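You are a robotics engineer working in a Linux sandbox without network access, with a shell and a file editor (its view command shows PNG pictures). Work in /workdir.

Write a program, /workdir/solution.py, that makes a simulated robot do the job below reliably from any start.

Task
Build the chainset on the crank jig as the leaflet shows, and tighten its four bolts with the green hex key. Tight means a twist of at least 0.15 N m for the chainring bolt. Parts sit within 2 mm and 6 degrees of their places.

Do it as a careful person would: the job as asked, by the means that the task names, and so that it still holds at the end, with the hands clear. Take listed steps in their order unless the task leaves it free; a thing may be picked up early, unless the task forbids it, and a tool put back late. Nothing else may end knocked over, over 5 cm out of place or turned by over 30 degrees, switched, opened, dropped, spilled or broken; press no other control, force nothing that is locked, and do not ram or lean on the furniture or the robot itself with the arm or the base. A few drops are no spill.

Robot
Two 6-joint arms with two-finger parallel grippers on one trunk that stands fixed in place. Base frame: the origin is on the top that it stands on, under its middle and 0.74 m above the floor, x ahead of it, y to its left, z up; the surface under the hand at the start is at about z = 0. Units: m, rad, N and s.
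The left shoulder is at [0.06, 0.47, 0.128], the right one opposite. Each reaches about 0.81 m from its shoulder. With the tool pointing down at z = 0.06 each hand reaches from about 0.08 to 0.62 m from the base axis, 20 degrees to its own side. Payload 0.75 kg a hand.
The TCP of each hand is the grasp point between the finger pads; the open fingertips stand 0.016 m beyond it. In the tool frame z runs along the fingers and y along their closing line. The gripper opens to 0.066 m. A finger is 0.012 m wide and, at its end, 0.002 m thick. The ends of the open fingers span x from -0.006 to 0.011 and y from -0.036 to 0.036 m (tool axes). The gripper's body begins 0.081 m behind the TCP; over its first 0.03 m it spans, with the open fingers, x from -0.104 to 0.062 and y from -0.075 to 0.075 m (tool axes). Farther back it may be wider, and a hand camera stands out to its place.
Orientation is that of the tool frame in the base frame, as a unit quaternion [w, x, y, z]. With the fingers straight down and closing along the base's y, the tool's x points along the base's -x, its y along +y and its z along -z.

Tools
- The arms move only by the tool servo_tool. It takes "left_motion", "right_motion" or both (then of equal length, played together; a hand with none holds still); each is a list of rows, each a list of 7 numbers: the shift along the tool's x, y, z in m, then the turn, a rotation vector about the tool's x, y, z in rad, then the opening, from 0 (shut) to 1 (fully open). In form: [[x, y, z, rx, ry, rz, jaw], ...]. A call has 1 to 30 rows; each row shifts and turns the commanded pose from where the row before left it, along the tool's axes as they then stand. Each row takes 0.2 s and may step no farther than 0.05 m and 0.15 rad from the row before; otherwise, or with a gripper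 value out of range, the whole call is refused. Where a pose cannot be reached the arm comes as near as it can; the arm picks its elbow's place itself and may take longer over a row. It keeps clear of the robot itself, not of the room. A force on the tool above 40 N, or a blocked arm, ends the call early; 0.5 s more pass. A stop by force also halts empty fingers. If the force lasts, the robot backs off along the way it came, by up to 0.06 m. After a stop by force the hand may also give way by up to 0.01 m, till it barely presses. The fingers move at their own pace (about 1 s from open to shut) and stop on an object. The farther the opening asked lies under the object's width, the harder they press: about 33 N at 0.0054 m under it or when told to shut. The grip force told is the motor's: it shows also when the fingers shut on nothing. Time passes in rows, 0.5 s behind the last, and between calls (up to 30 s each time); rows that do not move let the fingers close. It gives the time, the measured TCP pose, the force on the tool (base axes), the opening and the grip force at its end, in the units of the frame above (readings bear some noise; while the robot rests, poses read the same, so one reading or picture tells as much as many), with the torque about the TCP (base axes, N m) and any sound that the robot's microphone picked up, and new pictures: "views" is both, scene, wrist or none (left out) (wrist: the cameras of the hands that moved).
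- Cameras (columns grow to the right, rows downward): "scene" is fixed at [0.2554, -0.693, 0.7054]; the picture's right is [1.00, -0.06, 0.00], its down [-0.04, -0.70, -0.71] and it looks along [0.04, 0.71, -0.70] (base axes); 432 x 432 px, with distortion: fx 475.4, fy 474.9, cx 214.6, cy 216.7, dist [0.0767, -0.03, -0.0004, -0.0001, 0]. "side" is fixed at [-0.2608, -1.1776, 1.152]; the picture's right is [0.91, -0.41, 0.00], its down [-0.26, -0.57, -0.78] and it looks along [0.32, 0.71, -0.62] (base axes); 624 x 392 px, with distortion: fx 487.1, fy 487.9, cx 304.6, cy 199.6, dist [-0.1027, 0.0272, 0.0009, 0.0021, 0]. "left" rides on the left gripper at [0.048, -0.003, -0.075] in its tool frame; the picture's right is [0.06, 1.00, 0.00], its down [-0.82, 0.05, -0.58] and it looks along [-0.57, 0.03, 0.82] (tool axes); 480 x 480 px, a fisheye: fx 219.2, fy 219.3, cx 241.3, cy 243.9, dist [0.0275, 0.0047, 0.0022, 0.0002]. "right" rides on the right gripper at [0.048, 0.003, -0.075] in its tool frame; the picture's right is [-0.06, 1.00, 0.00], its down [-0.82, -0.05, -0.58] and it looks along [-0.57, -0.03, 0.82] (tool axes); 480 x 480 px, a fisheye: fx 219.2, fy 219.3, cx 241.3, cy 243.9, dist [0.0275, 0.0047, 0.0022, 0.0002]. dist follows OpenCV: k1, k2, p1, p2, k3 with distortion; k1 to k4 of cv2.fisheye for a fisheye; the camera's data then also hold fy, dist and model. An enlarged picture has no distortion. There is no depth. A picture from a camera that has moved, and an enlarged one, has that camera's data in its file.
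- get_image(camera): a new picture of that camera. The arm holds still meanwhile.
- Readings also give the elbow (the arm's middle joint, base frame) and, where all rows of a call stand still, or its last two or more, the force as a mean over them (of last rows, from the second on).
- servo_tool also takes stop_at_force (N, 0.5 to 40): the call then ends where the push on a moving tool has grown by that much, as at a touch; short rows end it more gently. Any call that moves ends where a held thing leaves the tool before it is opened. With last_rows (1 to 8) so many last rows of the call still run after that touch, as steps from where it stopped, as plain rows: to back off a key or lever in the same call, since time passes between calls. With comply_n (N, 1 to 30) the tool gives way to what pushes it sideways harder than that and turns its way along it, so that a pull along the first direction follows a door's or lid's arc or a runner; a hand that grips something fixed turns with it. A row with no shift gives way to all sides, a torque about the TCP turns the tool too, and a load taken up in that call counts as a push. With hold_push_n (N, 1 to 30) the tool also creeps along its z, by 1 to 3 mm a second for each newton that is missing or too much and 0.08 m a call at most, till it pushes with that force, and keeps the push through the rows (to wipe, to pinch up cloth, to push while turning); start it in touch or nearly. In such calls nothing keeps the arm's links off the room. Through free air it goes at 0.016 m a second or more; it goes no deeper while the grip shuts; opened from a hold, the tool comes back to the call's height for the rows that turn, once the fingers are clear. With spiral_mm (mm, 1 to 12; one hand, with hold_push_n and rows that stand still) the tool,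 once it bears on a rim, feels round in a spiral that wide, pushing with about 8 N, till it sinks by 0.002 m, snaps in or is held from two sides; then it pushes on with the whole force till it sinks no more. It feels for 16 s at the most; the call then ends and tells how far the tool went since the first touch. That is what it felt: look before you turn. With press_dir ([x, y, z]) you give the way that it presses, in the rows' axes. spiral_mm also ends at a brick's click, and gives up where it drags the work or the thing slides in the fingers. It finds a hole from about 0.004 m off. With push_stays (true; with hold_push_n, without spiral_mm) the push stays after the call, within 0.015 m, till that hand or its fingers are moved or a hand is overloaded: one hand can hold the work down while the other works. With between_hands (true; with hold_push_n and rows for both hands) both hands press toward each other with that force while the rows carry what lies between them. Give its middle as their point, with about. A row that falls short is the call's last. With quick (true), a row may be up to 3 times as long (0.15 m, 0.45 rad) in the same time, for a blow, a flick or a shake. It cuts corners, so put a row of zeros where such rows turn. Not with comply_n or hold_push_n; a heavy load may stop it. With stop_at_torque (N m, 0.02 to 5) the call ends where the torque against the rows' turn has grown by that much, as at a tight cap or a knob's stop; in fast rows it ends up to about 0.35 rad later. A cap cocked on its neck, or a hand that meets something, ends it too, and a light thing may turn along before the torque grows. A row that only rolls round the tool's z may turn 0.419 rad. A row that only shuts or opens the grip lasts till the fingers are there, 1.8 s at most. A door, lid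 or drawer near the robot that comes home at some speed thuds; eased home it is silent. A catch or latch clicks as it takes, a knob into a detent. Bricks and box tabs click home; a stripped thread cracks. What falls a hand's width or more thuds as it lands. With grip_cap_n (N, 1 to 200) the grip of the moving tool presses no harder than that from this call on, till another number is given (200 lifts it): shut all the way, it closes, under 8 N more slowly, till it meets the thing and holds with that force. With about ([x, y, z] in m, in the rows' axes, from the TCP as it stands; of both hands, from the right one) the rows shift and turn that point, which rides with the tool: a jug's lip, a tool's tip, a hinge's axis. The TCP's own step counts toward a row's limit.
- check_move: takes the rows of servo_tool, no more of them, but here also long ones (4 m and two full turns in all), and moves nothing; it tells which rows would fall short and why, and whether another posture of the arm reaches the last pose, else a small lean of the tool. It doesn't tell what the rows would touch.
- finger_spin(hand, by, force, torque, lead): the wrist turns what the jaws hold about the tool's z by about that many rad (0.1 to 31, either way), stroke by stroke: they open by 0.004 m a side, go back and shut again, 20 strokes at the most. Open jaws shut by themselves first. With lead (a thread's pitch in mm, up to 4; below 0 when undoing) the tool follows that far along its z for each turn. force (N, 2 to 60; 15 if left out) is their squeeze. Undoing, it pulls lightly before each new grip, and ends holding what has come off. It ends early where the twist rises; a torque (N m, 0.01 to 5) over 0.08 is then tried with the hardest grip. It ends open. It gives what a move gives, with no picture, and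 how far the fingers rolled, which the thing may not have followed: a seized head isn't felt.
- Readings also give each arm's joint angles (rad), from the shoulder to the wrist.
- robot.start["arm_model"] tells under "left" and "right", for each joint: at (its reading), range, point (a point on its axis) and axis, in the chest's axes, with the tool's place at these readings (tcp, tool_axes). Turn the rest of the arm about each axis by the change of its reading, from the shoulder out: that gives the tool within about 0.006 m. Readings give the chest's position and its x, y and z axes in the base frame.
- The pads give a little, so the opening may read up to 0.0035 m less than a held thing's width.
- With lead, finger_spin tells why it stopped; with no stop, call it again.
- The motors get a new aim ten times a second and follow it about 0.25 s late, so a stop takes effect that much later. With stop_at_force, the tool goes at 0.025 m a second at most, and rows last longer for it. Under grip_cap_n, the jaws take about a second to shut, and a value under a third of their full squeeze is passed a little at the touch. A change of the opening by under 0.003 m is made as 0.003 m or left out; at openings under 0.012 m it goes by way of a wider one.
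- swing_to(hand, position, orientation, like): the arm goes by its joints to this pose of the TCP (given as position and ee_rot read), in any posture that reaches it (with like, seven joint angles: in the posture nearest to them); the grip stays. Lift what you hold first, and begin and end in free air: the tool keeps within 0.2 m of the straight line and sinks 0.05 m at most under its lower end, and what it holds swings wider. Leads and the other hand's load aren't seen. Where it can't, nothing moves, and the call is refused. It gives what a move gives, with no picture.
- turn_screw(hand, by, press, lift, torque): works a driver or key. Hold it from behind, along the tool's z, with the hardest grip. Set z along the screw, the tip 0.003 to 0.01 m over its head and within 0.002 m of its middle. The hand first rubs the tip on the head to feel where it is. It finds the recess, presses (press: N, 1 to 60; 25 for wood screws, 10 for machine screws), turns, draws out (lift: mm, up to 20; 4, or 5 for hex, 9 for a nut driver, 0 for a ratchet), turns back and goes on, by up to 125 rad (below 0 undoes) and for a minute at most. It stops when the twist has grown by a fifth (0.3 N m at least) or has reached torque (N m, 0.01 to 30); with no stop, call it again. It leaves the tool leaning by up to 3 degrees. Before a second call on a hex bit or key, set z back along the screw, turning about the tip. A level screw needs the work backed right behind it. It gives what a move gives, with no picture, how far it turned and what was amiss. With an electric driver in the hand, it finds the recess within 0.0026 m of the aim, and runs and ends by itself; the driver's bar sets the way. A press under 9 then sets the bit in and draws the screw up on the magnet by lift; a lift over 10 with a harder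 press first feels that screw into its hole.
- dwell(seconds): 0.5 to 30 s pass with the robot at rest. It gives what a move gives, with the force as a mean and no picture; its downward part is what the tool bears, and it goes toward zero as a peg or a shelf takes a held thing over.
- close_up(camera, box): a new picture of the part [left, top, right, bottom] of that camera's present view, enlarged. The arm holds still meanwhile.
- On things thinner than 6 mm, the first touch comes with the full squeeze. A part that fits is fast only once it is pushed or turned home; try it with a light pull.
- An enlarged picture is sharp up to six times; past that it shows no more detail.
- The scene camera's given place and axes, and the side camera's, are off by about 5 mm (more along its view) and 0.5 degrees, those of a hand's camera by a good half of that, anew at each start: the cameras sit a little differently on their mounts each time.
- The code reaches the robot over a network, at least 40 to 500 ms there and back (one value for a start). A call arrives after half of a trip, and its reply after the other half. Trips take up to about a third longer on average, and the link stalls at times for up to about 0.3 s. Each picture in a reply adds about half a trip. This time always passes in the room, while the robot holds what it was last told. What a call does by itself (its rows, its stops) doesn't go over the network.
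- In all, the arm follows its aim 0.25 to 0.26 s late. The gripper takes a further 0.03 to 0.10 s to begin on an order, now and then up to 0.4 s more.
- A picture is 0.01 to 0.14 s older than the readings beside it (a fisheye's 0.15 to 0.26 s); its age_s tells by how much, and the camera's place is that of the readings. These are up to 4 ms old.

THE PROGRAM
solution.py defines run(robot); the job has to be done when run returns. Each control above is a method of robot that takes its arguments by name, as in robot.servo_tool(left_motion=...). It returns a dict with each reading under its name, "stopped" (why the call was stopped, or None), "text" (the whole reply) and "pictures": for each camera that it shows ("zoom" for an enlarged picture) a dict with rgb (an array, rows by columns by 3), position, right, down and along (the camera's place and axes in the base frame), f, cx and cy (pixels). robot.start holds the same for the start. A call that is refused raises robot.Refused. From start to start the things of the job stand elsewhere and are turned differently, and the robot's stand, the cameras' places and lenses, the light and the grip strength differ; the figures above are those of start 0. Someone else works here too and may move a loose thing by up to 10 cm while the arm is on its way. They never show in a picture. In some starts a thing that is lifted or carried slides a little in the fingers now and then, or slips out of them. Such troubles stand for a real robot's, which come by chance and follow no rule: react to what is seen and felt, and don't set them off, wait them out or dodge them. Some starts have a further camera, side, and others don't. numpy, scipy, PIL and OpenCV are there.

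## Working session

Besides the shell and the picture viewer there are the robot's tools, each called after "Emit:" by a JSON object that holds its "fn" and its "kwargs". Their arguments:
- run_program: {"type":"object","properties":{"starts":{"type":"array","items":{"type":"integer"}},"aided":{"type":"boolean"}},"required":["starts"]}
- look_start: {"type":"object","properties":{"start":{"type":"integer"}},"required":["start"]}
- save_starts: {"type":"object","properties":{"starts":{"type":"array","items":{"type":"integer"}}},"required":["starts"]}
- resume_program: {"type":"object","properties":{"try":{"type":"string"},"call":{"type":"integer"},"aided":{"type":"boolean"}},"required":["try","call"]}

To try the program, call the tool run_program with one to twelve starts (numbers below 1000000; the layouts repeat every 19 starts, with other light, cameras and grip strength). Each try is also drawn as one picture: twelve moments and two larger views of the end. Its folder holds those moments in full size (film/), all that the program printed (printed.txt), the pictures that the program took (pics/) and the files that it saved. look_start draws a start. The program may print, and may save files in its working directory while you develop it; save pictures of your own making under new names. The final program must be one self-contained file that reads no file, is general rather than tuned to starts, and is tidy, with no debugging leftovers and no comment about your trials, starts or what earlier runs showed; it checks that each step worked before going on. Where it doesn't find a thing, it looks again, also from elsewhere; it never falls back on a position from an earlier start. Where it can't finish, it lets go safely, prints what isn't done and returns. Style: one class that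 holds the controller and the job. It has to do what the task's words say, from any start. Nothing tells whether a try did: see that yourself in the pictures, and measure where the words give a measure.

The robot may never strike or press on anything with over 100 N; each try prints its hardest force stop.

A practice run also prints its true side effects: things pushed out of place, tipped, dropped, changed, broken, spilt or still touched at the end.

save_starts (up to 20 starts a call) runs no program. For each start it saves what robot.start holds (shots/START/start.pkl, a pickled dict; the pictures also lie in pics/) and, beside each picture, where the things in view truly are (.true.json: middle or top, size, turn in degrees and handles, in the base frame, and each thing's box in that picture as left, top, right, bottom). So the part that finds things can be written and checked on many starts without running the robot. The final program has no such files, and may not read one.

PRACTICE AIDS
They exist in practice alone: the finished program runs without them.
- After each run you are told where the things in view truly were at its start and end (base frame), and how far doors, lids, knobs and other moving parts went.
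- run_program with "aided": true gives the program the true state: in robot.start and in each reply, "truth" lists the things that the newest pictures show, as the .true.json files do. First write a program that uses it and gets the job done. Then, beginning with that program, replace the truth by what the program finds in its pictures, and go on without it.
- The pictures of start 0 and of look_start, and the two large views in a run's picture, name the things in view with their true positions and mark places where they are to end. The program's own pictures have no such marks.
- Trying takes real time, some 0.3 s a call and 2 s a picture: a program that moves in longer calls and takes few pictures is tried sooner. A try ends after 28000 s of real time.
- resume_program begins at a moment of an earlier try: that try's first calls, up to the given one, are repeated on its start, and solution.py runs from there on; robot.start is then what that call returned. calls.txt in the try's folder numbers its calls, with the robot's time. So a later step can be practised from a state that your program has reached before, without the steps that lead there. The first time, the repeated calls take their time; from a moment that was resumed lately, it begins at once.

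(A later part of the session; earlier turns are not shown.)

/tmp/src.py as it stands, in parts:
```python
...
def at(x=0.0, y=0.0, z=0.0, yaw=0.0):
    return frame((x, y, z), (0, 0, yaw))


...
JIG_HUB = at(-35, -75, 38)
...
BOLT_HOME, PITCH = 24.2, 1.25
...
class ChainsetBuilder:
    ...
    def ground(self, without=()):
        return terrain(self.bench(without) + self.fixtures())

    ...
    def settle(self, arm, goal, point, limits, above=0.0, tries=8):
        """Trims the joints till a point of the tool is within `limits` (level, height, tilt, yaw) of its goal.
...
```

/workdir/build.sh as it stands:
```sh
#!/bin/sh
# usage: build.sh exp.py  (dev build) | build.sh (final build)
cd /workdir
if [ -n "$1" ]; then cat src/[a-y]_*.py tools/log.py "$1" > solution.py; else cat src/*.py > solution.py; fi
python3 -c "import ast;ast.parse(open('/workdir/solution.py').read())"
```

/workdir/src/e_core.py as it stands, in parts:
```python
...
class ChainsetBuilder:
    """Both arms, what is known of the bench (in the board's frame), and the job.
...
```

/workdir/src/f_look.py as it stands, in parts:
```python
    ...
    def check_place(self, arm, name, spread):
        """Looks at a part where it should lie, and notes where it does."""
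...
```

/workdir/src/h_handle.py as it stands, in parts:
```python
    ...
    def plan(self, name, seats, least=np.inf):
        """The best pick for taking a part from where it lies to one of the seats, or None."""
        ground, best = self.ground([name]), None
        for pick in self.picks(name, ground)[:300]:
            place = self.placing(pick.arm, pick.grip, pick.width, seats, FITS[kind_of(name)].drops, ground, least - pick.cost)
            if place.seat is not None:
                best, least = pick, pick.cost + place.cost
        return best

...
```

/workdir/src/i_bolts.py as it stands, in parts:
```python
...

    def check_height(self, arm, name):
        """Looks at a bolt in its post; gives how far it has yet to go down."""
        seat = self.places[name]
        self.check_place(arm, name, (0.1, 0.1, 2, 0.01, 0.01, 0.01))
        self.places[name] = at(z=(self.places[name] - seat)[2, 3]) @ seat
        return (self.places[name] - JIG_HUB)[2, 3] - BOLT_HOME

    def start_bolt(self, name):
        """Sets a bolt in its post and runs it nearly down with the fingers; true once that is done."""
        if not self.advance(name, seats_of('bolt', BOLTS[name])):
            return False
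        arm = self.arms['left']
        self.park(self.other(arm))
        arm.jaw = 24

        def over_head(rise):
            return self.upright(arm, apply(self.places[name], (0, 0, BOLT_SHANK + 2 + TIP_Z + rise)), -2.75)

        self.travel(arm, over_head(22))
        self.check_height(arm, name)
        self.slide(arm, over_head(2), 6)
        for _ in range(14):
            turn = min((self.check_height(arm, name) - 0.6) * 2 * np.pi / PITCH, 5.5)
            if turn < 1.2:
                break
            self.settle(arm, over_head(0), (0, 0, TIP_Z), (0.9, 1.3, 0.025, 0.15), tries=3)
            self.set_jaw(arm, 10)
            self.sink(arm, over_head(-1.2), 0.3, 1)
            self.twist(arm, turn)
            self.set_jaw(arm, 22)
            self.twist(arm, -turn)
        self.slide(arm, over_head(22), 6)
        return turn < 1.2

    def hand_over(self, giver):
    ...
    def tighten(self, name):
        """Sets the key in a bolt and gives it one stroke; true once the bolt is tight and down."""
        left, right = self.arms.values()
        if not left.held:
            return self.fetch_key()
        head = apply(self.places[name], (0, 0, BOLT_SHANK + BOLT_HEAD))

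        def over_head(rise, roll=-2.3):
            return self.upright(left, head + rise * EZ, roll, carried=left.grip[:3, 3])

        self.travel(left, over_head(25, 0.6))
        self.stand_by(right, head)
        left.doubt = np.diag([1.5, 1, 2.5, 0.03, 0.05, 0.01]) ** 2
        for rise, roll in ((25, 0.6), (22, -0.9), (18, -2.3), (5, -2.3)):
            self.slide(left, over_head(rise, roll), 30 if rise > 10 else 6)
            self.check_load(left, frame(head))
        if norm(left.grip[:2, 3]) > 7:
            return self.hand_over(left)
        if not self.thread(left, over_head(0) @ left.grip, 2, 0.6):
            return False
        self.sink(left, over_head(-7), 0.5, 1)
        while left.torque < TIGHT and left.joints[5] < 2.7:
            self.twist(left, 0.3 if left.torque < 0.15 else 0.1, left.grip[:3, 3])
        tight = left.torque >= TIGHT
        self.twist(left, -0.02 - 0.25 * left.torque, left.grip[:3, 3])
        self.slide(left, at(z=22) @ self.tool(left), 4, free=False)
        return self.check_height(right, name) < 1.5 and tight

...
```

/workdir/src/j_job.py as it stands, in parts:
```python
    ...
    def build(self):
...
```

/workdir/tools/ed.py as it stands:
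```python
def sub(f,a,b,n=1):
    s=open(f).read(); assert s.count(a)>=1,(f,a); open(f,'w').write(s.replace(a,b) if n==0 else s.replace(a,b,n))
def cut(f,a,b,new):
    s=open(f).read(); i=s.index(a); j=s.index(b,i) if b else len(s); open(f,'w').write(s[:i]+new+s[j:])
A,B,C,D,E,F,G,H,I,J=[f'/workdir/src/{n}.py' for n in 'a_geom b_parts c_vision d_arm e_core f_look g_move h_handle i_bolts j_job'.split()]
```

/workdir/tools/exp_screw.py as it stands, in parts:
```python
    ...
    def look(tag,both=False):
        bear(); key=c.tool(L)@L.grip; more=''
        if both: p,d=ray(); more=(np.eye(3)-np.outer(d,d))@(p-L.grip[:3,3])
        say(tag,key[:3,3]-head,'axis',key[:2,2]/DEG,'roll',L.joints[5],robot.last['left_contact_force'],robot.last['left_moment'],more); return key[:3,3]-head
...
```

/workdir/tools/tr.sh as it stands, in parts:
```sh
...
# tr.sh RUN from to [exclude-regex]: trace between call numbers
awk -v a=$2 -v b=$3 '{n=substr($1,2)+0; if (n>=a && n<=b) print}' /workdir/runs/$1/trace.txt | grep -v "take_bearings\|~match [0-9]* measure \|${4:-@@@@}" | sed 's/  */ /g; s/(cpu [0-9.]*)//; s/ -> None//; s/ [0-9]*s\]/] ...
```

```bash
cd /workdir && grep -A12 "fitting crank" /tmp/dry17.txt | cut -c1-200; grep -h ">take pick(.* \(crank\|guard\|big\|small\)" /tmp/dry{5,8,10,16,17}.txt | sed 's/.*pick//' | sort
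```

```text
[15 61s] CHECKPOINT 5 fitting crank
[15 61s] plan crank ((<-35.0 -75.0 38.0 y0 t0.0> 0)) 7 -> pick(left crank cost 0.96 w22 gap5.0 tool<-20.8 100.0 35.5 y180 t150.0>) (cpu 0.1)
[15 61s] >take pick(left crank cost 0.96 w22 gap5.0 tool<-20.8 100.0 35.5 y180 t150.0>)
[16 64s]  travel right <407.0 21.7 240.0 y-84 t180.0> -> None (cpu 0.1)
[17 70s]  travel left <-20.8 100.0 77.5 y180 t150.0> -> None (cpu 0.2)
[17 70s]  measure left None crank <-75.0 100.0 20.0 y0 t0.0> [3.   3.   0.5  0.01 0.01 0.06] -> (<-75.0 100.0 20.0 y0 t0.0> 1.00) (cpu 0.0)
[18 71s]  measure left None crank <-75.0 100.0 20.0 y0 t0.0> [0.7  0.7  0.3  0.01 0.01 0.02] -> (<-75.0 100.0 20.0 y0 t0.0> 1.00) (cpu 0.0)
[20 74s]  settle left True 1 [0.86 1.27 9.48]
[21 76s]   WARN left {'fing': -7.22} steer<steer<sink<pinch<pinch<take<advance
[21 76s]  sink left 1 [-0.04 -0.05  0.01] F 0.00
[22 78s]  jaw left 0 -> 21.50 F 0.00
[23 80s]   grip left crank [  54.26    0.    -14.19   -0.   -150.     -0.  ]
[23 80s]  check_load left <-75.0 100.0 45.3 y-0 t0.4> -> <-75.0 100.0 45.3 y-0 t0.4> (cpu 0.0)
(left crank cost 0.04 w22 gap5.0 tool<-15.8 100.0 33.5 y180 t180.0>)
(left crank cost 0.04 w22 gap5.0 tool<-15.8 100.0 33.5 y180 t180.0>)
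(left crank cost 0.44 w22 gap5.0 tool<-18.1 100.0 35.1 y180 t165.0>)
(left crank cost 0.44 w22 gap5.0 tool<-18.1 100.0 35.1 y180 t165.0>)
(left crank cost 0.96 w22 gap5.0 tool<-20.8 100.0 35.5 y180 t150.0>)
(left guard cost 0.61 w19 gap5.0 tool<-331.0 97.4 37.0 y-110 t180.0>)
(left guard cost 0.61 w19 gap5.0 tool<-331.0 97.4 37.0 y-110 t180.0>)
(left guard cost 0.63 w19 gap5.0 tool<-237.6 4.0 37.0 y-160 t180.0>)
(left guard cost 0.63 w19 gap5.0 tool<-237.6 4.0 37.0 y-160 t180.0>)
(left guard cost 0.63 w19 gap5.0 tool<-237.6 4.0 37.0 y-160 t180.0>)
(left small cost 0.61 w13 gap5.0 tool<-210.3 -146.0 37.0 y-167 t180.0>)
(left small cost 0.62 w13 gap5.0 tool<-210.3 -146.0 37.0 y-167 t180.0>)
(left small cost 0.63 w13 gap5.0 tool<-210.3 -146.0 37.0 y-167 t180.0>)
(left small cost 0.63 w13 gap5.0 tool<-233.5 -44.5 37.0 y-167 t180.0>)
(left small cost 0.64 w13 gap5.0 tool<-233.5 -44.5 37.0 y-167 t180.0>)
(right big cost 0.41 w19 gap5.0 tool<193.3 106.7 38.6 y-45 t165.0>)
(right big cost 0.41 w19 gap5.0 tool<193.3 106.7 38.6 y-45 t165.0>)
(right big cost 0.61 w16 gap5.0 tool<286.7 100.9 37.0 y-70 t180.0>)
(right big cost 0.62 w16 gap5.0 tool<286.7 100.9 37.0 y-70 t180.0>)
(right big cost 0.64 w16 gap5.0 tool<221.8 8.2 37.0 y0 t180.0>)
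```

```bash
cd /workdir && python3 - <<'EOF'
exec(open('/workdir/tools/ed.py').read())
sub(H,"ground, best = self.ground([name]), None","ground, best = self.ground({name} - {'crank'}), None")
EOF
cat > exp.py <<'EOF'
_steps = ChainsetBuilder.steps
def steps(self):
    return [s for s in _steps(self) if s[0] in ('finding the bolts', 'fitting crank', 'starting bolt0', 'starting bolt2', 'tightening bolt0', 'tightening bolt2', 'putting the key back', 'checking the chainset')]
ChainsetBuilder.steps = steps
BOLT_HOME = 23.2
def body(robot):
    ChainsetBuilder(robot).build()
EOF
cp exp.py tools/exp_short.py; ./build.sh exp.py
```

```text
(no output)
```

Emit:
{"fn": "run_program", "kwargs": {"starts": [5,7,8,17], "aided": true}}

```text
start 5: the program ran to its end; ended at 457 s after 243 calls; force stops 0; side effects: none; picture: runs/023_start5/film.png
truly, at the start (base frame, m): crank arm middle [0.418, 0.04, 0.037], turned -95.0 degrees; chain guard middle [0.41, 0.303, 0.028], turned -95.0 degrees; big chainring middle [0.374, -0.186, 0.026], turned -95.0 degrees; small chainring middle [0.241, 0.277, 0.026], turned -95.0 degrees; chainring spacer middle [0.24, -0.145, 0.023], turned -95.0 degrees; chainring spacer middle [0.237, -0.181, 0.023], turned -95.0 degrees; chainring spacer middle [0.234, -0.217, 0.023], turned -95.0 degrees; chainring spacer middle [0.231, -0.252, 0.023], turned -95.0 degrees; chainring bolt middle [0.252, 0.153, 0.018], turned 175.0 degrees; chainring bolt middle [0.279, -0.199, 0.018], turned 22.0 degrees; chainring bolt middle [0.152, -0.266, 0.018], turned 56.0 degrees; chainring bolt middle [0.261, -0.255, 0.018], turned -36.0 degrees; hex key middle [0.279, -0.299, 0.064], turned -5.0 degrees; chainset board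 middle [0.318, 0.044, 0.024], turned -95.0 degrees; crank jig middle [0.24, 0.011, 0.032], turned -95.0 degrees; chainset leaflet middle [0.599, 0.016, 0.133], turned -95.0 degrees
truly, at the end (base frame, m): crank arm middle [0.242, 0.01, 0.055], turned -95.0 degrees; chain guard middle [0.412, 0.298, 0.028], turned -95.0 degrees; big chainring middle [0.375, -0.19, 0.026], turned -95.0 degrees; small chainring middle [0.243, 0.272, 0.026], turned -95.0 degrees; chainring spacer middle [0.241, -0.149, 0.023], turned -95.0 degrees; chainring spacer middle [0.238, -0.185, 0.023], turned -95.0 degrees; chainring spacer middle [0.235, -0.221, 0.023], turned -95.0 degrees; chainring spacer middle [0.232, -0.257, 0.023], turned -95.0 degrees; chainring bolt middle [0.254, 0.149, 0.018], turned 175.0 degrees; chainring bolt middle [0.281, -0.203, 0.018], turned 20.0 degrees; chainring bolt middle [0.154, -0.27, 0.018], turned 56.0 degrees; chainring bolt middle [0.273, 0.052, 0.071], turned -13.0 degrees; hex key middle [0.281, -0.303, 0.064], turned -5.0 degrees; scrap tray middle [0.348, -0.671, 0.013], turned -95.0 degrees; chainset board middle [0.32, 0.04, 0.024], turned -95.0 degrees; rusty bearing middle [0.324, -0.774, 0.024], turned 85.0 degrees
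Gave up, as the left arm did not finish a move. Not done: starting bolt0, starting bolt2, tightening bolt0, tightening bolt2, putting the key back, checking the chainset
real 648 cpu 54 mishaps 4

start 7: the program ran to its end; ended at 502 s after 259 calls; force stops 0; side effects: none; picture: runs/023_start7/film.png
truly, at the start (base frame, m): crank arm middle [0.48, -0.009, 0.037], turned -96.0 degrees; chain guard middle [0.479, 0.254, 0.028], turned -96.0 degrees; big chainring middle [0.429, -0.234, 0.026], turned -96.0 degrees; small chainring middle [0.31, 0.233, 0.026], turned -96.0 degrees; chainring spacer middle [0.296, -0.188, 0.023], turned -96.0 degrees; chainring spacer middle [0.292, -0.224, 0.023], turned -96.0 degrees; chainring spacer middle [0.288, -0.26, 0.023], turned -96.0 degrees; chainring spacer middle [0.284, -0.296, 0.023], turned -96.0 degrees; chainring bolt middle [0.388, -0.097, 0.018], turned -151.0 degrees; chainring bolt middle [0.212, -0.09, 0.018], turned 95.0 degrees; chainring bolt middle [0.314, -0.379, 0.006], turned -171.0 degrees; chainring bolt middle [0.372, -0.013, 0.018], turned -161.0 degrees; hex key middle [0.331, -0.343, 0.064], turned -6.0 degrees; crank jig middle [0.301, -0.033, 0.032], turned -96.0 degrees; chainset board middle [0.38, -0.002, 0.024], turned -96.0 degrees; chainset leaflet middle [0.66, -0.036, 0.133], turned -96.0 degrees
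truly, at the end (base frame, m): crank arm middle [0.299, -0.027, 0.055], turned -96.0 degrees; chain guard middle [0.479, 0.254, 0.028], turned -96.0 degrees; big chainring middle [0.429, -0.233, 0.026], turned -96.0 degrees; small chainring middle [0.309, 0.233, 0.026], turned -96.0 degrees; chainring spacer middle [0.296, -0.188, 0.023], turned -96.0 degrees; chainring spacer middle [0.292, -0.224, 0.023], turned -96.0 degrees; chainring spacer middle [0.288, -0.26, 0.023], turned -96.0 degrees; chainring spacer middle [0.284, -0.295, 0.023], turned -96.0 degrees; chainring bolt middle [0.388, -0.097, 0.018], turned -153.0 degrees; chainring bolt middle [0.212, -0.089, 0.018], turned 95.0 degrees; chainring bolt middle [0.314, -0.379, 0.006], turned -171.0 degrees; chainring bolt middle [0.33, 0.014, 0.071], turned 179.0 degrees; hex key middle [0.331, -0.343, 0.064], turned -6.0 degrees; scrap tray middle [0.389, -0.717, 0.013], turned -96.0 degrees; crank jig middle [0.299, -0.031, 0.032], turned -96.0 degrees; chainset board middle [0.379, -0.001, 0.024], turned -96.0 degrees
Gave up, as the left arm did not finish a move. Not done: starting bolt0, starting bolt2, tightening bolt0, tightening bolt2, putting the key back, checking the chainset
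real 677 cpu 65 mishaps 5

start 8: the program ran to its end; ended at 542 s after 252 calls; force stops 0; side effects: none; picture: runs/023_start8/film.png
truly, at the start (base frame, m): crank arm middle [0.431, 0.018, 0.037], turned -91.0 degrees; chain guard middle [0.405, 0.279, 0.028], turned -91.0 degrees; big chainring middle [0.402, -0.211, 0.026], turned -91.0 degrees; small chainring middle [0.239, 0.242, 0.026], turned -91.0 degrees; chainring spacer middle [0.266, -0.178, 0.023], turned -91.0 degrees; chainring spacer middle [0.265, -0.214, 0.023], turned -91.0 degrees; chainring spacer middle [0.264, -0.25, 0.023], turned -91.0 degrees; chainring spacer middle [0.264, -0.286, 0.023], turned -91.0 degrees; chainring bolt middle [0.289, -0.365, 0.007], turned -14.0 degrees; chainring bolt middle [0.211, -0.331, 0.018], turned 136.0 degrees; chainring bolt middle [0.179, -0.074, 0.018], turned 166.0 degrees; chainring bolt middle [0.156, -0.194, 0.007], turned -124.0 degrees; hex key middle [0.315, -0.329, 0.064], turned -1.0 degrees; chainset board middle [0.331, 0.016, 0.024], turned -91.0 degrees; crank jig middle [0.255, -0.023, 0.032], turned -91.0 degrees; chainset leaflet middle [0.608, 0.023, 0.133], turned -90.0 degrees
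truly, at the end (base frame, m): crank arm middle [0.255, -0.019, 0.055], turned -91.0 degrees; chain guard middle [0.405, 0.279, 0.028], turned -91.0 degrees; big chainring middle [0.402, -0.211, 0.026], turned -91.0 degrees; small chainring middle [0.239, 0.242, 0.026], turned -91.0 degrees; chainring spacer middle [0.266, -0.178, 0.023], turned -91.0 degrees; chainring spacer middle [0.265, -0.214, 0.023], turned -91.0 degrees; chainring spacer middle [0.264, -0.25, 0.023], turned -91.0 degrees; chainring spacer middle [0.264, -0.286, 0.023], turned -91.0 degrees; chainring bolt middle [0.289, -0.365, 0.007], turned -14.0 degrees; chainring bolt middle [0.283, 0.025, 0.071], turned -51.0 degrees; chainring bolt middle [0.179, -0.074, 0.018], turned 166.0 degrees; chainring bolt middle [0.156, -0.194, 0.007], turned -124.0 degrees; hex key middle [0.315, -0.329, 0.064], turned -1.0 degrees; scrap tray middle [0.409, -0.696, 0.013], turned -91.0 degrees; chainset board middle [0.331, 0.016, 0.024], turned -91.0 degrees; crank jig middle [0.255, -0.023, 0.032], turned -91.0 degrees
Gave up, as the left arm did not finish a move. Not done: starting bolt0, starting bolt2, tightening bolt0, tightening bolt2, putting the key back, checking the chainset
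real 722 cpu 56 mishaps 4

start 17: the program ran to its end; ended at 565 s after 245 calls; force stops 0; side effects: none; picture: runs/023_start17/film.png
truly, at the start (base frame, m): crank arm middle [0.461, 0.0, 0.037], turned -96.0 degrees; chain guard middle [0.46, 0.263, 0.028], turned -96.0 degrees; big chainring middle [0.411, -0.225, 0.026], turned -96.0 degrees; small chainring middle [0.291, 0.241, 0.026], turned -96.0 degrees; chainring spacer middle [0.278, -0.18, 0.023], turned -96.0 degrees; chainring spacer middle [0.274, -0.216, 0.023], turned -96.0 degrees; chainring spacer middle [0.27, -0.251, 0.023], turned -96.0 degrees; chainring spacer middle [0.266, -0.287, 0.023], turned -96.0 degrees; chainring bolt middle [0.255, -0.345, 0.018], turned 134.0 degrees; chainring bolt middle [0.14, -0.047, 0.006], turned 81.0 degrees; chainring bolt middle [0.161, -0.356, 0.007], turned -128.0 degrees; chainring bolt middle [0.298, -0.26, 0.018], turned -160.0 degrees; hex key middle [0.313, -0.335, 0.064], turned -6.0 degrees; crank jig middle [0.282, -0.024, 0.032], turned -96.0 degrees; chainset board middle [0.361, 0.007, 0.024], turned -96.0 degrees; chainset leaflet middle [0.643, -0.018, 0.133], turned -95.0 degrees
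truly, at the end (base frame, m): crank arm middle [0.283, -0.021, 0.055], turned -97.0 degrees; chain guard middle [0.46, 0.263, 0.028], turned -96.0 degrees; big chainring middle [0.41, -0.225, 0.026], turned -96.0 degrees; small chainring middle [0.291, 0.242, 0.026], turned -96.0 degrees; chainring spacer middle [0.278, -0.18, 0.023], turned -96.0 degrees; chainring spacer middle [0.274, -0.215, 0.023], turned -96.0 degrees; chainring spacer middle [0.27, -0.251, 0.023], turned -96.0 degrees; chainring spacer middle [0.266, -0.287, 0.023], turned -96.0 degrees; chainring bolt middle [0.314, 0.02, 0.071], turned -162.0 degrees; chainring bolt middle [0.14, -0.047, 0.006], turned 81.0 degrees; chainring bolt middle [0.161, -0.356, 0.007], turned -128.0 degrees; chainring bolt middle [0.297, -0.26, 0.018], turned -163.0 degrees; hex key middle [0.313, -0.334, 0.064], turned -6.0 degrees; scrap tray middle [0.372, -0.708, 0.013], turned -96.0 degrees; crank jig middle [0.282, -0.024, 0.032], turned -97.0 degrees; chainset board middle [0.361, 0.007, 0.024], turned -96.0 degrees
Gave up, as the left arm did not finish a move. Not done: starting bolt0, starting bolt2, tightening bolt0, tightening bolt2, putting the key back, checking the chainset
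real 732 cpu 55 mishaps 4
```

```bash
cd /workdir && sed -n '/starting bolt0/,$p' runs/023_start5/trace.txt | grep -v "~match\|settle\|sink\|jaw left 22\|twist -" | sed 's/  */ /g; s/(cpu [0-9.]*)//' | cut -c1-170 | awk 'NR>22' | head -75
```

```text
[93 183s] stand_by left True [-111.39 -123.45 123.26]
[94 183s] grip right bolt0 [ 16.87 -0.32 21.59 0.36 -116.35 -2.18]
[95 183s] grip left bolt0 [ 17.92 -0.32 19.16 0.73 -116.87 -2.42]
[95 183s] check_load right <-8.1 -48.1 71.0 y-130 t0.0> -> <-6.6 -46.2 75.3 y-132 t0.4> 
[95 183s] >thread right <-8.1 -48.1 71.0 y-130 t0.0> 0.90 0.01
[103 192s] grip right bolt0 [ 17.93 -0.73 19.09 -1.4 -116.53 -2.26]
[104 192s] grip left bolt0 [ 17.94 -0.58 18.99 -0.9 -116.57 -2.65]
[104 192s] check_load right <-8.1 -48.1 71.0 y-130 t0.0> True -> <-7.9 -47.3 68.6 y-131 t1.1> 
[104 192s] =thread True
[105 194s] >let_go right
[106 196s] jaw right 27.80 -> 27.90 F 0.00
[108 199s] jaw right 46 -> 45.90 F 0.00
[109 199s] measure left pic109 bolt0 <-8.1 -48.1 69.0 y-130 t0.0> (0.60 0.60 2 0.02 0.02 0.01) -> (<-8.2 -48.4 69.2 y-130 t0.0> 0.60) 
[109 199s] check_seat left bolt0 <-8.1 -48.1 69.0 y-130 t0.0> -> True 
[109 199s] =fit_on True
[111 207s] travel right <443.8 65.2 238.5 y-86 t179.9> -> None 
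[113 220s] travel left <-8.1 -48.1 118.5 y8 t180.0> -> None 
[114 220s] measure left pic114 bolt0 <-8.1 -48.1 69.0 y-130 t0.0> (0.10 0.10 2 0.01 0.01 0.01) -> (<-7.8 -48.4 70.0 y-130 t0.7> 0.58) 
[114 220s] check_height left bolt0 -> 8.79 
[116 222s] measure left pic116 bolt0 <-8.1 -48.1 70.0 y-130 t0.0> (0.10 0.10 2 0.01 0.01 0.01) -> (<-7.6 -48.3 69.9 y-130 t0.7> 0.56) 
[116 222s] check_height left bolt0 -> 8.74 
[119 226s] jaw left 10 -> 12.70 F 10.50
[121 231s] twist 5.50 torque 0.00 roll 2.75 <-8.1 -48.4 96.5 y53 t179.7>
[124 236s] measure left pic124 bolt0 <-8.1 -48.1 69.9 y-130 t0.0> (0.10 0.10 2 0.01 0.01 0.01) -> (<-7.5 -48.4 68.9 y-130 t0.9> 0.56) 
[124 236s] check_height left bolt0 -> 7.66 
[125 238s] jaw left 10 -> 12.40 F 9.50
[127 243s] twist 5.50 torque -0.01 roll 2.75 <-7.2 -47.9 94.9 y53 t180.0>
[130 248s] measure left pic130 bolt0 <-8.1 -48.1 68.9 y-130 t0.0> (0.10 0.10 2 0.01 0.01 0.01) -> (<-7.6 -48.4 68.0 y-130 t1.2> 0.57) 
[130 248s] check_height left bolt0 -> 6.75 
[132 251s] jaw left 10 -> 10.90 F 13.00
[134 257s] twist 5.50 torque 0.01 roll 2.74 <-7.6 -48.3 94.5 y54 t179.5>
[137 262s] measure left pic137 bolt0 <-8.1 -48.1 68.0 y-130 t0.0> (0.10 0.10 2 0.01 0.01 0.01) -> (<-7.7 -48.4 66.9 y-130 t1.2> 0.57) 
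[137 262s] check_height left bolt0 -> 5.66 
[139 265s] jaw left 10 -> 11.80 F 10.90
[141 270s] twist 5.50 torque -0.02 roll 2.75 <-7.7 -47.6 93.9 y53 t179.2>
[144 275s] measure left pic144 bolt0 <-8.1 -48.1 66.9 y-130 t0.0> (0.10 0.10 2 0.01 0.01 0.01) -> (<-7.8 -48.3 65.7 y-130 t1.1> 0.56) 
[144 275s] check_height left bolt0 -> 4.55 
[147 279s] jaw left 10 -> 12.40 F 10.70
[149 284s] twist 5.50 torque 0.01 roll 2.75 <-7.5 -48.0 92.1 y53 t179.0>
[152 290s] measure left pic152 bolt0 <-8.1 -48.1 65.7 y-130 t0.0> (0.10 0.10 2 0.01 0.01 0.01) -> (<-7.6 -48.3 64.7 y-130 t0.9> 0.56) 
[152 290s] check_height left bolt0 -> 3.51 
[153 292s] jaw left 10 -> 12.70 F 9.90
[155 297s] twist 5.50 torque 0.01 roll 2.76 <-7.3 -47.1 90.7 y53 t178.9>
[158 302s] measure left pic158 bolt0 <-8.1 -48.1 64.7 y-130 t0.0> (0.10 0.10 2 0.01 0.01 0.01) -> (<-7.7 -48.3 62.9 y-130 t0.7> 0.50) 
[158 302s] check_height left bolt0 -> 1.68 
[160 305s] jaw left 10 -> 12.40 F 10.60
[162 310s] twist 5.43 torque 0.04 roll 2.69 <-7.1 -47.7 89.9 y56 t179.7>
[165 315s] measure left pic165 bolt0 <-8.1 -48.1 62.9 y-130 t0.0> (0.10 0.10 2 0.01 0.01 0.01) -> (<-7.4 -48.2 63.0 y-130 t1.2> 0.56) 
[165 315s] check_height left bolt0 -> 1.81 
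[166 317s] jaw left 10 -> 11.80 F 10.70
[168 321s] HALT servo_tool stopped in row 8 (left hand): the held thing left the tool; the commanded pose is now the measured one play<twist<start_bolt<persist<persist<bu
[168 321s] MISHAP the left arm did not finish a move in twist
[168 321s] >recover
[170 323s] jaw left 16.00 -> 16.10 F 0.20
[172 326s] >start_bolt bolt0
[174 333s] travel left <-8.1 -48.1 112.6 y8 t180.0> -> None 
[175 333s] measure left pic175 bolt0 <-8.1 -48.1 63.0 y-130 t0.0> (0.10 0.10 2 0.01 0.01 0.01) -> (<-7.7 -48.4 62.6 y-130 t0.9> 0.55) 
[175 333s] check_height left bolt0 -> 1.41 
[177 336s] measure left pic177 bolt0 <-8.1 -48.1 62.6 y-130 t0.0> (0.10 0.10 2 0.01 0.01 0.01) -> (<-7.7 -48.3 62.5 y-130 t0.8> 0.57) 
[177 336s] check_height left bolt0 -> 1.32 
[180 340s] jaw left 10 -> 12.40 F 11.30
[182 344s] twist 3.64 torque 0.09 roll 0.88 <-7.4 -46.2 90.0 y161 t179.1>
[185 348s] measure left pic185 bolt0 <-8.1 -48.1 62.5 y-130 t0.0> (0.10 0.10 2 0.01 0.01 0.01) -> (<-7.7 -48.3 62.8 y-130 t1.2> 0.55) 
[185 348s] check_height left bolt0 -> 1.56 
[186 350s] jaw left 10 -> 12.40 F 10.40
[187 354s] twist 4.82 torque 0.12 roll 2.06 <-6.2 -48.2 89.6 y93 t179.5>
[190 358s] measure left pic190 bolt0 <-8.1 -48.1 62.8 y-130 t0.0> (0.10 0.10 2 0.01 0.01 0.01) -> (<-7.7 -48.4 62.7 y-130 t1.0> 0.54) 
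[190 358s] check_height left bolt0 -> 1.54 
[193 363s] jaw left 10 -> 12.40 F 10.70
[195 368s] twist 4.70 torque 0.11 roll 1.96 <-5.8 -47.6 89.7 y99 t179.2>
[198 372s] measure left pic198 bolt0 <-8.1 -48.1 62.7 y-130 t0.0> (0.10 0.10 2 0.01 0.01 0.01) -> (<-7.6 -48.4 63.0 y-130 t1.2> 0.55) 
[198 372s] check_height left bolt0 -> 1.76 
[199 374s] jaw left 10 -> 12.40 F 10.40
[200 378s] HALT servo_tool stopped in row 17 (left hand): the held thing left the tool; the commanded pose is now the measured one play<twist<start_bolt<persist<persist<b
[200 378s] MISHAP the left arm did not finish a move in twist
```

```bash
cd /workdir && python3 - <<'EOF'
exec(open('/workdir/tools/ed.py').read())
cut(I,"    def check_height(","    def start_bolt",'''    def check_height(self, arm, name):
        """Looks at a bolt in its post; gives how far it has yet to go down, and how far it went since the last look."""
        seat = self.places[name]
        self.check_place(arm, name, (0.1, 0.1, 2, 0.01, 0.01, 0.01))
        gone = (seat - self.places[name])[2, 3]
        self.places[name] = at(z=-gone) @ seat
        return (self.places[name] - JIG_HUB)[2, 3] - BOLT_HOME, gone

''')
cut(I,"            turn = min((self.check_height","            self.settle(arm, over_head(0)",'''            to_go, gone = self.check_height(arm, name)
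            down = to_go < (1.3 if gone > 0.3 else 2.5)
            if down:
                break
            turn = min((to_go - 0.7) * 2 * np.pi / PITCH, 5.5)
''')
sub(I,"        return turn < 1.2\n","        return down\n")
sub(I,"self.check_height(right, name) < 1.5 and tight","self.check_height(right, name)[0] < 2.2 and tight")
EOF
sed -i '/^BOLT_HOME/d' exp.py; cp exp.py tools/exp_short.py; ./build.sh exp.py
```

```text
(no output)
```

Emit:
{"fn": "run_program", "kwargs": {"starts": [5,8,16], "aided": true}}

```text
start 5: the program ran to its end; ended at 671 s after 350 calls; force stops 0; side effects: none; picture: runs/024_start5/film.png
truly, at the start (base frame, m): crank arm middle [0.418, 0.04, 0.037], turned -95.0 degrees; chain guard middle [0.41, 0.303, 0.028], turned -95.0 degrees; big chainring middle [0.374, -0.186, 0.026], turned -95.0 degrees; small chainring middle [0.241, 0.277, 0.026], turned -95.0 degrees; chainring spacer middle [0.24, -0.145, 0.023], turned -95.0 degrees; chainring spacer middle [0.237, -0.181, 0.023], turned -95.0 degrees; chainring spacer middle [0.234, -0.217, 0.023], turned -95.0 degrees; chainring spacer middle [0.231, -0.252, 0.023], turned -95.0 degrees; chainring bolt middle [0.252, 0.153, 0.018], turned 175.0 degrees; chainring bolt middle [0.279, -0.199, 0.018], turned 22.0 degrees; chainring bolt middle [0.152, -0.266, 0.018], turned 56.0 degrees; chainring bolt middle [0.261, -0.255, 0.018], turned -36.0 degrees; hex key middle [0.279, -0.299, 0.064], turned -5.0 degrees; chainset board middle [0.318, 0.044, 0.024], turned -95.0 degrees; crank jig middle [0.24, 0.011, 0.032], turned -95.0 degrees; chainset leaflet middle [0.599, 0.016, 0.133], turned -95.0 degrees
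truly, at the end (base frame, m): crank arm middle [0.481, 0.141, 0.031], turned 63.0 degrees; chain guard middle [0.41, 0.302, 0.028], turned -95.0 degrees; big chainring middle [0.374, -0.186, 0.026], turned -95.0 degrees; small chainring middle [0.241, 0.276, 0.026], turned -95.0 degrees; chainring spacer middle [0.24, -0.145, 0.023], turned -95.0 degrees; chainring spacer middle [0.237, -0.181, 0.023], turned -95.0 degrees; chainring spacer middle [0.234, -0.217, 0.023], turned -95.0 degrees; chainring spacer middle [0.231, -0.253, 0.023], turned -95.0 degrees; chainring bolt middle [0.252, 0.153, 0.018], turned 175.0 degrees; chainring bolt middle [0.279, -0.199, 0.018], turned 22.0 degrees; chainring bolt middle [0.461, 0.043, 0.054], turned -79.0 degrees; chainring bolt middle [0.438, 0.115, 0.052], turned 127.0 degrees; hex key middle [0.446, 0.12, 0.107], turned 127.0 degrees; scrap tray middle [0.348, -0.671, 0.013], turned -95.0 degrees; chainset board middle [0.318, 0.044, 0.024], turned -95.0 degrees; crank jig middle [0.24, 0.011, 0.032], turned -95.0 degrees
Traceback (most recent call last):
  File "solution.py", line 1661, in persist
    if step(*args):
       ~~~~^^^^^^^
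  File "solution.py", line 1940, in wrapped
    try: out = f(self, *a, **k)
               ~^^^^^^^^^^^^^^^
  File "solution.py", line 1770, in tighten
    head = apply(self.places[name], (0, 0, BOLT_SHANK + BOLT_HEAD))
                 ~~~~~~~~~~~^^^^^^
KeyError: 'bolt0'
real 921 cpu 70 mishaps 2

start 8: the program ran to its end; ended at 910 s after 420 calls; force stops 0; side effects: none; picture: runs/024_start8/film.png
truly, at the start (base frame, m): crank arm middle [0.431, 0.018, 0.037], turned -91.0 degrees; chain guard middle [0.405, 0.279, 0.028], turned -91.0 degrees; big chainring middle [0.402, -0.211, 0.026], turned -91.0 degrees; small chainring middle [0.239, 0.242, 0.026], turned -91.0 degrees; chainring spacer middle [0.266, -0.178, 0.023], turned -91.0 degrees; chainring spacer middle [0.265, -0.214, 0.023], turned -91.0 degrees; chainring spacer middle [0.264, -0.25, 0.023], turned -91.0 degrees; chainring spacer middle [0.264, -0.286, 0.023], turned -91.0 degrees; chainring bolt middle [0.289, -0.365, 0.007], turned -14.0 degrees; chainring bolt middle [0.211, -0.331, 0.018], turned 136.0 degrees; chainring bolt middle [0.179, -0.074, 0.018], turned 166.0 degrees; chainring bolt middle [0.156, -0.194, 0.007], turned -124.0 degrees; hex key middle [0.315, -0.329, 0.064], turned -1.0 degrees; chainset board middle [0.331, 0.016, 0.024], turned -91.0 degrees; crank jig middle [0.255, -0.023, 0.032], turned -91.0 degrees; chainset leaflet middle [0.608, 0.023, 0.133], turned -90.0 degrees
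truly, at the end (base frame, m): crank arm middle [0.277, 0.032, 0.044], turned 159.0 degrees; chain guard middle [0.405, 0.279, 0.028], turned -91.0 degrees; big chainring middle [0.402, -0.211, 0.026], turned -91.0 degrees; small chainring middle [0.239, 0.242, 0.026], turned -91.0 degrees; chainring spacer middle [0.266, -0.178, 0.023], turned -91.0 degrees; chainring spacer middle [0.265, -0.214, 0.023], turned -91.0 degrees; chainring spacer middle [0.264, -0.25, 0.023], turned -91.0 degrees; chainring spacer middle [0.264, -0.286, 0.023], turned -91.0 degrees; chainring bolt middle [0.378, 0.013, 0.029], turned 162.0 degrees; chainring bolt middle [0.321, 0.031, 0.076], turned 161.0 degrees; chainring bolt middle [0.193, 0.039, 0.018], turned 74.0 degrees; chainring bolt middle [0.156, -0.194, 0.007], turned -124.0 degrees; hex key middle [0.397, 0.066, 0.033], turned 158.0 degrees; scrap tray middle [0.409, -0.696, 0.013], turned -91.0 degrees; chainset board middle [0.331, 0.016, 0.024], turned -91.0 degrees; crank jig middle [0.255, -0.023, 0.032], turned -91.0 degrees
Traceback (most recent call last):
  File "solution.py", line 1661, in persist
    if step(*args):
       ~~~~^^^^^^^
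  File "solution.py", line 1940, in wrapped
    try: out = f(self, *a, **k)
               ~^^^^^^^^^^^^^^^
  File "solution.py", line 1770, in tighten
    head = apply(self.places[name], (0, 0, BOLT_SHANK + BOLT_HEAD))
                 ~~~~~~~~~~~^^^^^^
KeyError: 'bolt2'
real 1281 cpu 82 mishaps 2

start 16: the program ran to its end; ended at 897 s after 397 calls; force stops 0; side effects: none; picture: runs/024_start16/film.png
truly, at the start (base frame, m): crank arm middle [0.445, 0.009, 0.037], turned -92.0 degrees; chain guard middle [0.425, 0.271, 0.028], turned -92.0 degrees; big chainring middle [0.411, -0.219, 0.026], turned -92.0 degrees; small chainring middle [0.257, 0.237, 0.026], turned -92.0 degrees; chainring spacer middle [0.275, -0.184, 0.023], turned -92.0 degrees; chainring spacer middle [0.274, -0.22, 0.023], turned -92.0 degrees; chainring spacer middle [0.273, -0.256, 0.023], turned -92.0 degrees; chainring spacer middle [0.271, -0.292, 0.023], turned -92.0 degrees; chainring bolt middle [0.118, -0.147, 0.006], turned 165.0 degrees; chainring bolt middle [0.335, 0.034, 0.018], turned 95.0 degrees; chainring bolt middle [0.309, -0.374, 0.009], turned 120.0 degrees; chainring bolt middle [0.224, -0.328, 0.018], turned 136.0 degrees; hex key middle [0.322, -0.336, 0.064], turned -2.0 degrees; crank jig middle [0.268, -0.028, 0.032], turned -92.0 degrees; chainset board middle [0.345, 0.009, 0.024], turned -92.0 degrees; chainset leaflet middle [0.625, 0.021, 0.133], turned -94.0 degrees
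truly, at the end (base frame, m): crank arm middle [0.268, -0.024, 0.055], turned -92.0 degrees; chain guard middle [0.425, 0.271, 0.028], turned -92.0 degrees; big chainring middle [0.411, -0.219, 0.026], turned -92.0 degrees; small chainring middle [0.257, 0.237, 0.026], turned -92.0 degrees; chainring spacer middle [0.275, -0.184, 0.023], turned -92.0 degrees; chainring spacer middle [0.274, -0.22, 0.023], turned -92.0 degrees; chainring spacer middle [0.273, -0.256, 0.023], turned -92.0 degrees; chainring spacer middle [0.271, -0.292, 0.023], turned -92.0 degrees; chainring bolt middle [0.245, 0.075, 0.071], turned -148.0 degrees; chainring bolt middle [0.335, 0.034, 0.018], turned 95.0 degrees; chainring bolt middle [0.309, -0.374, 0.009], turned 120.0 degrees; chainring bolt middle [0.297, 0.019, 0.071], turned -68.0 degrees; hex key middle [0.322, -0.336, 0.064], turned -2.0 degrees; scrap tray middle [0.408, -0.704, 0.013], turned -92.0 degrees; crank jig middle [0.268, -0.028, 0.032], turned -92.0 degrees; chainset board middle [0.345, 0.009, 0.024], turned -92.0 degrees
The chainset is built and its four bolts are tight.
real 1119 cpu 83 mishaps 0
```

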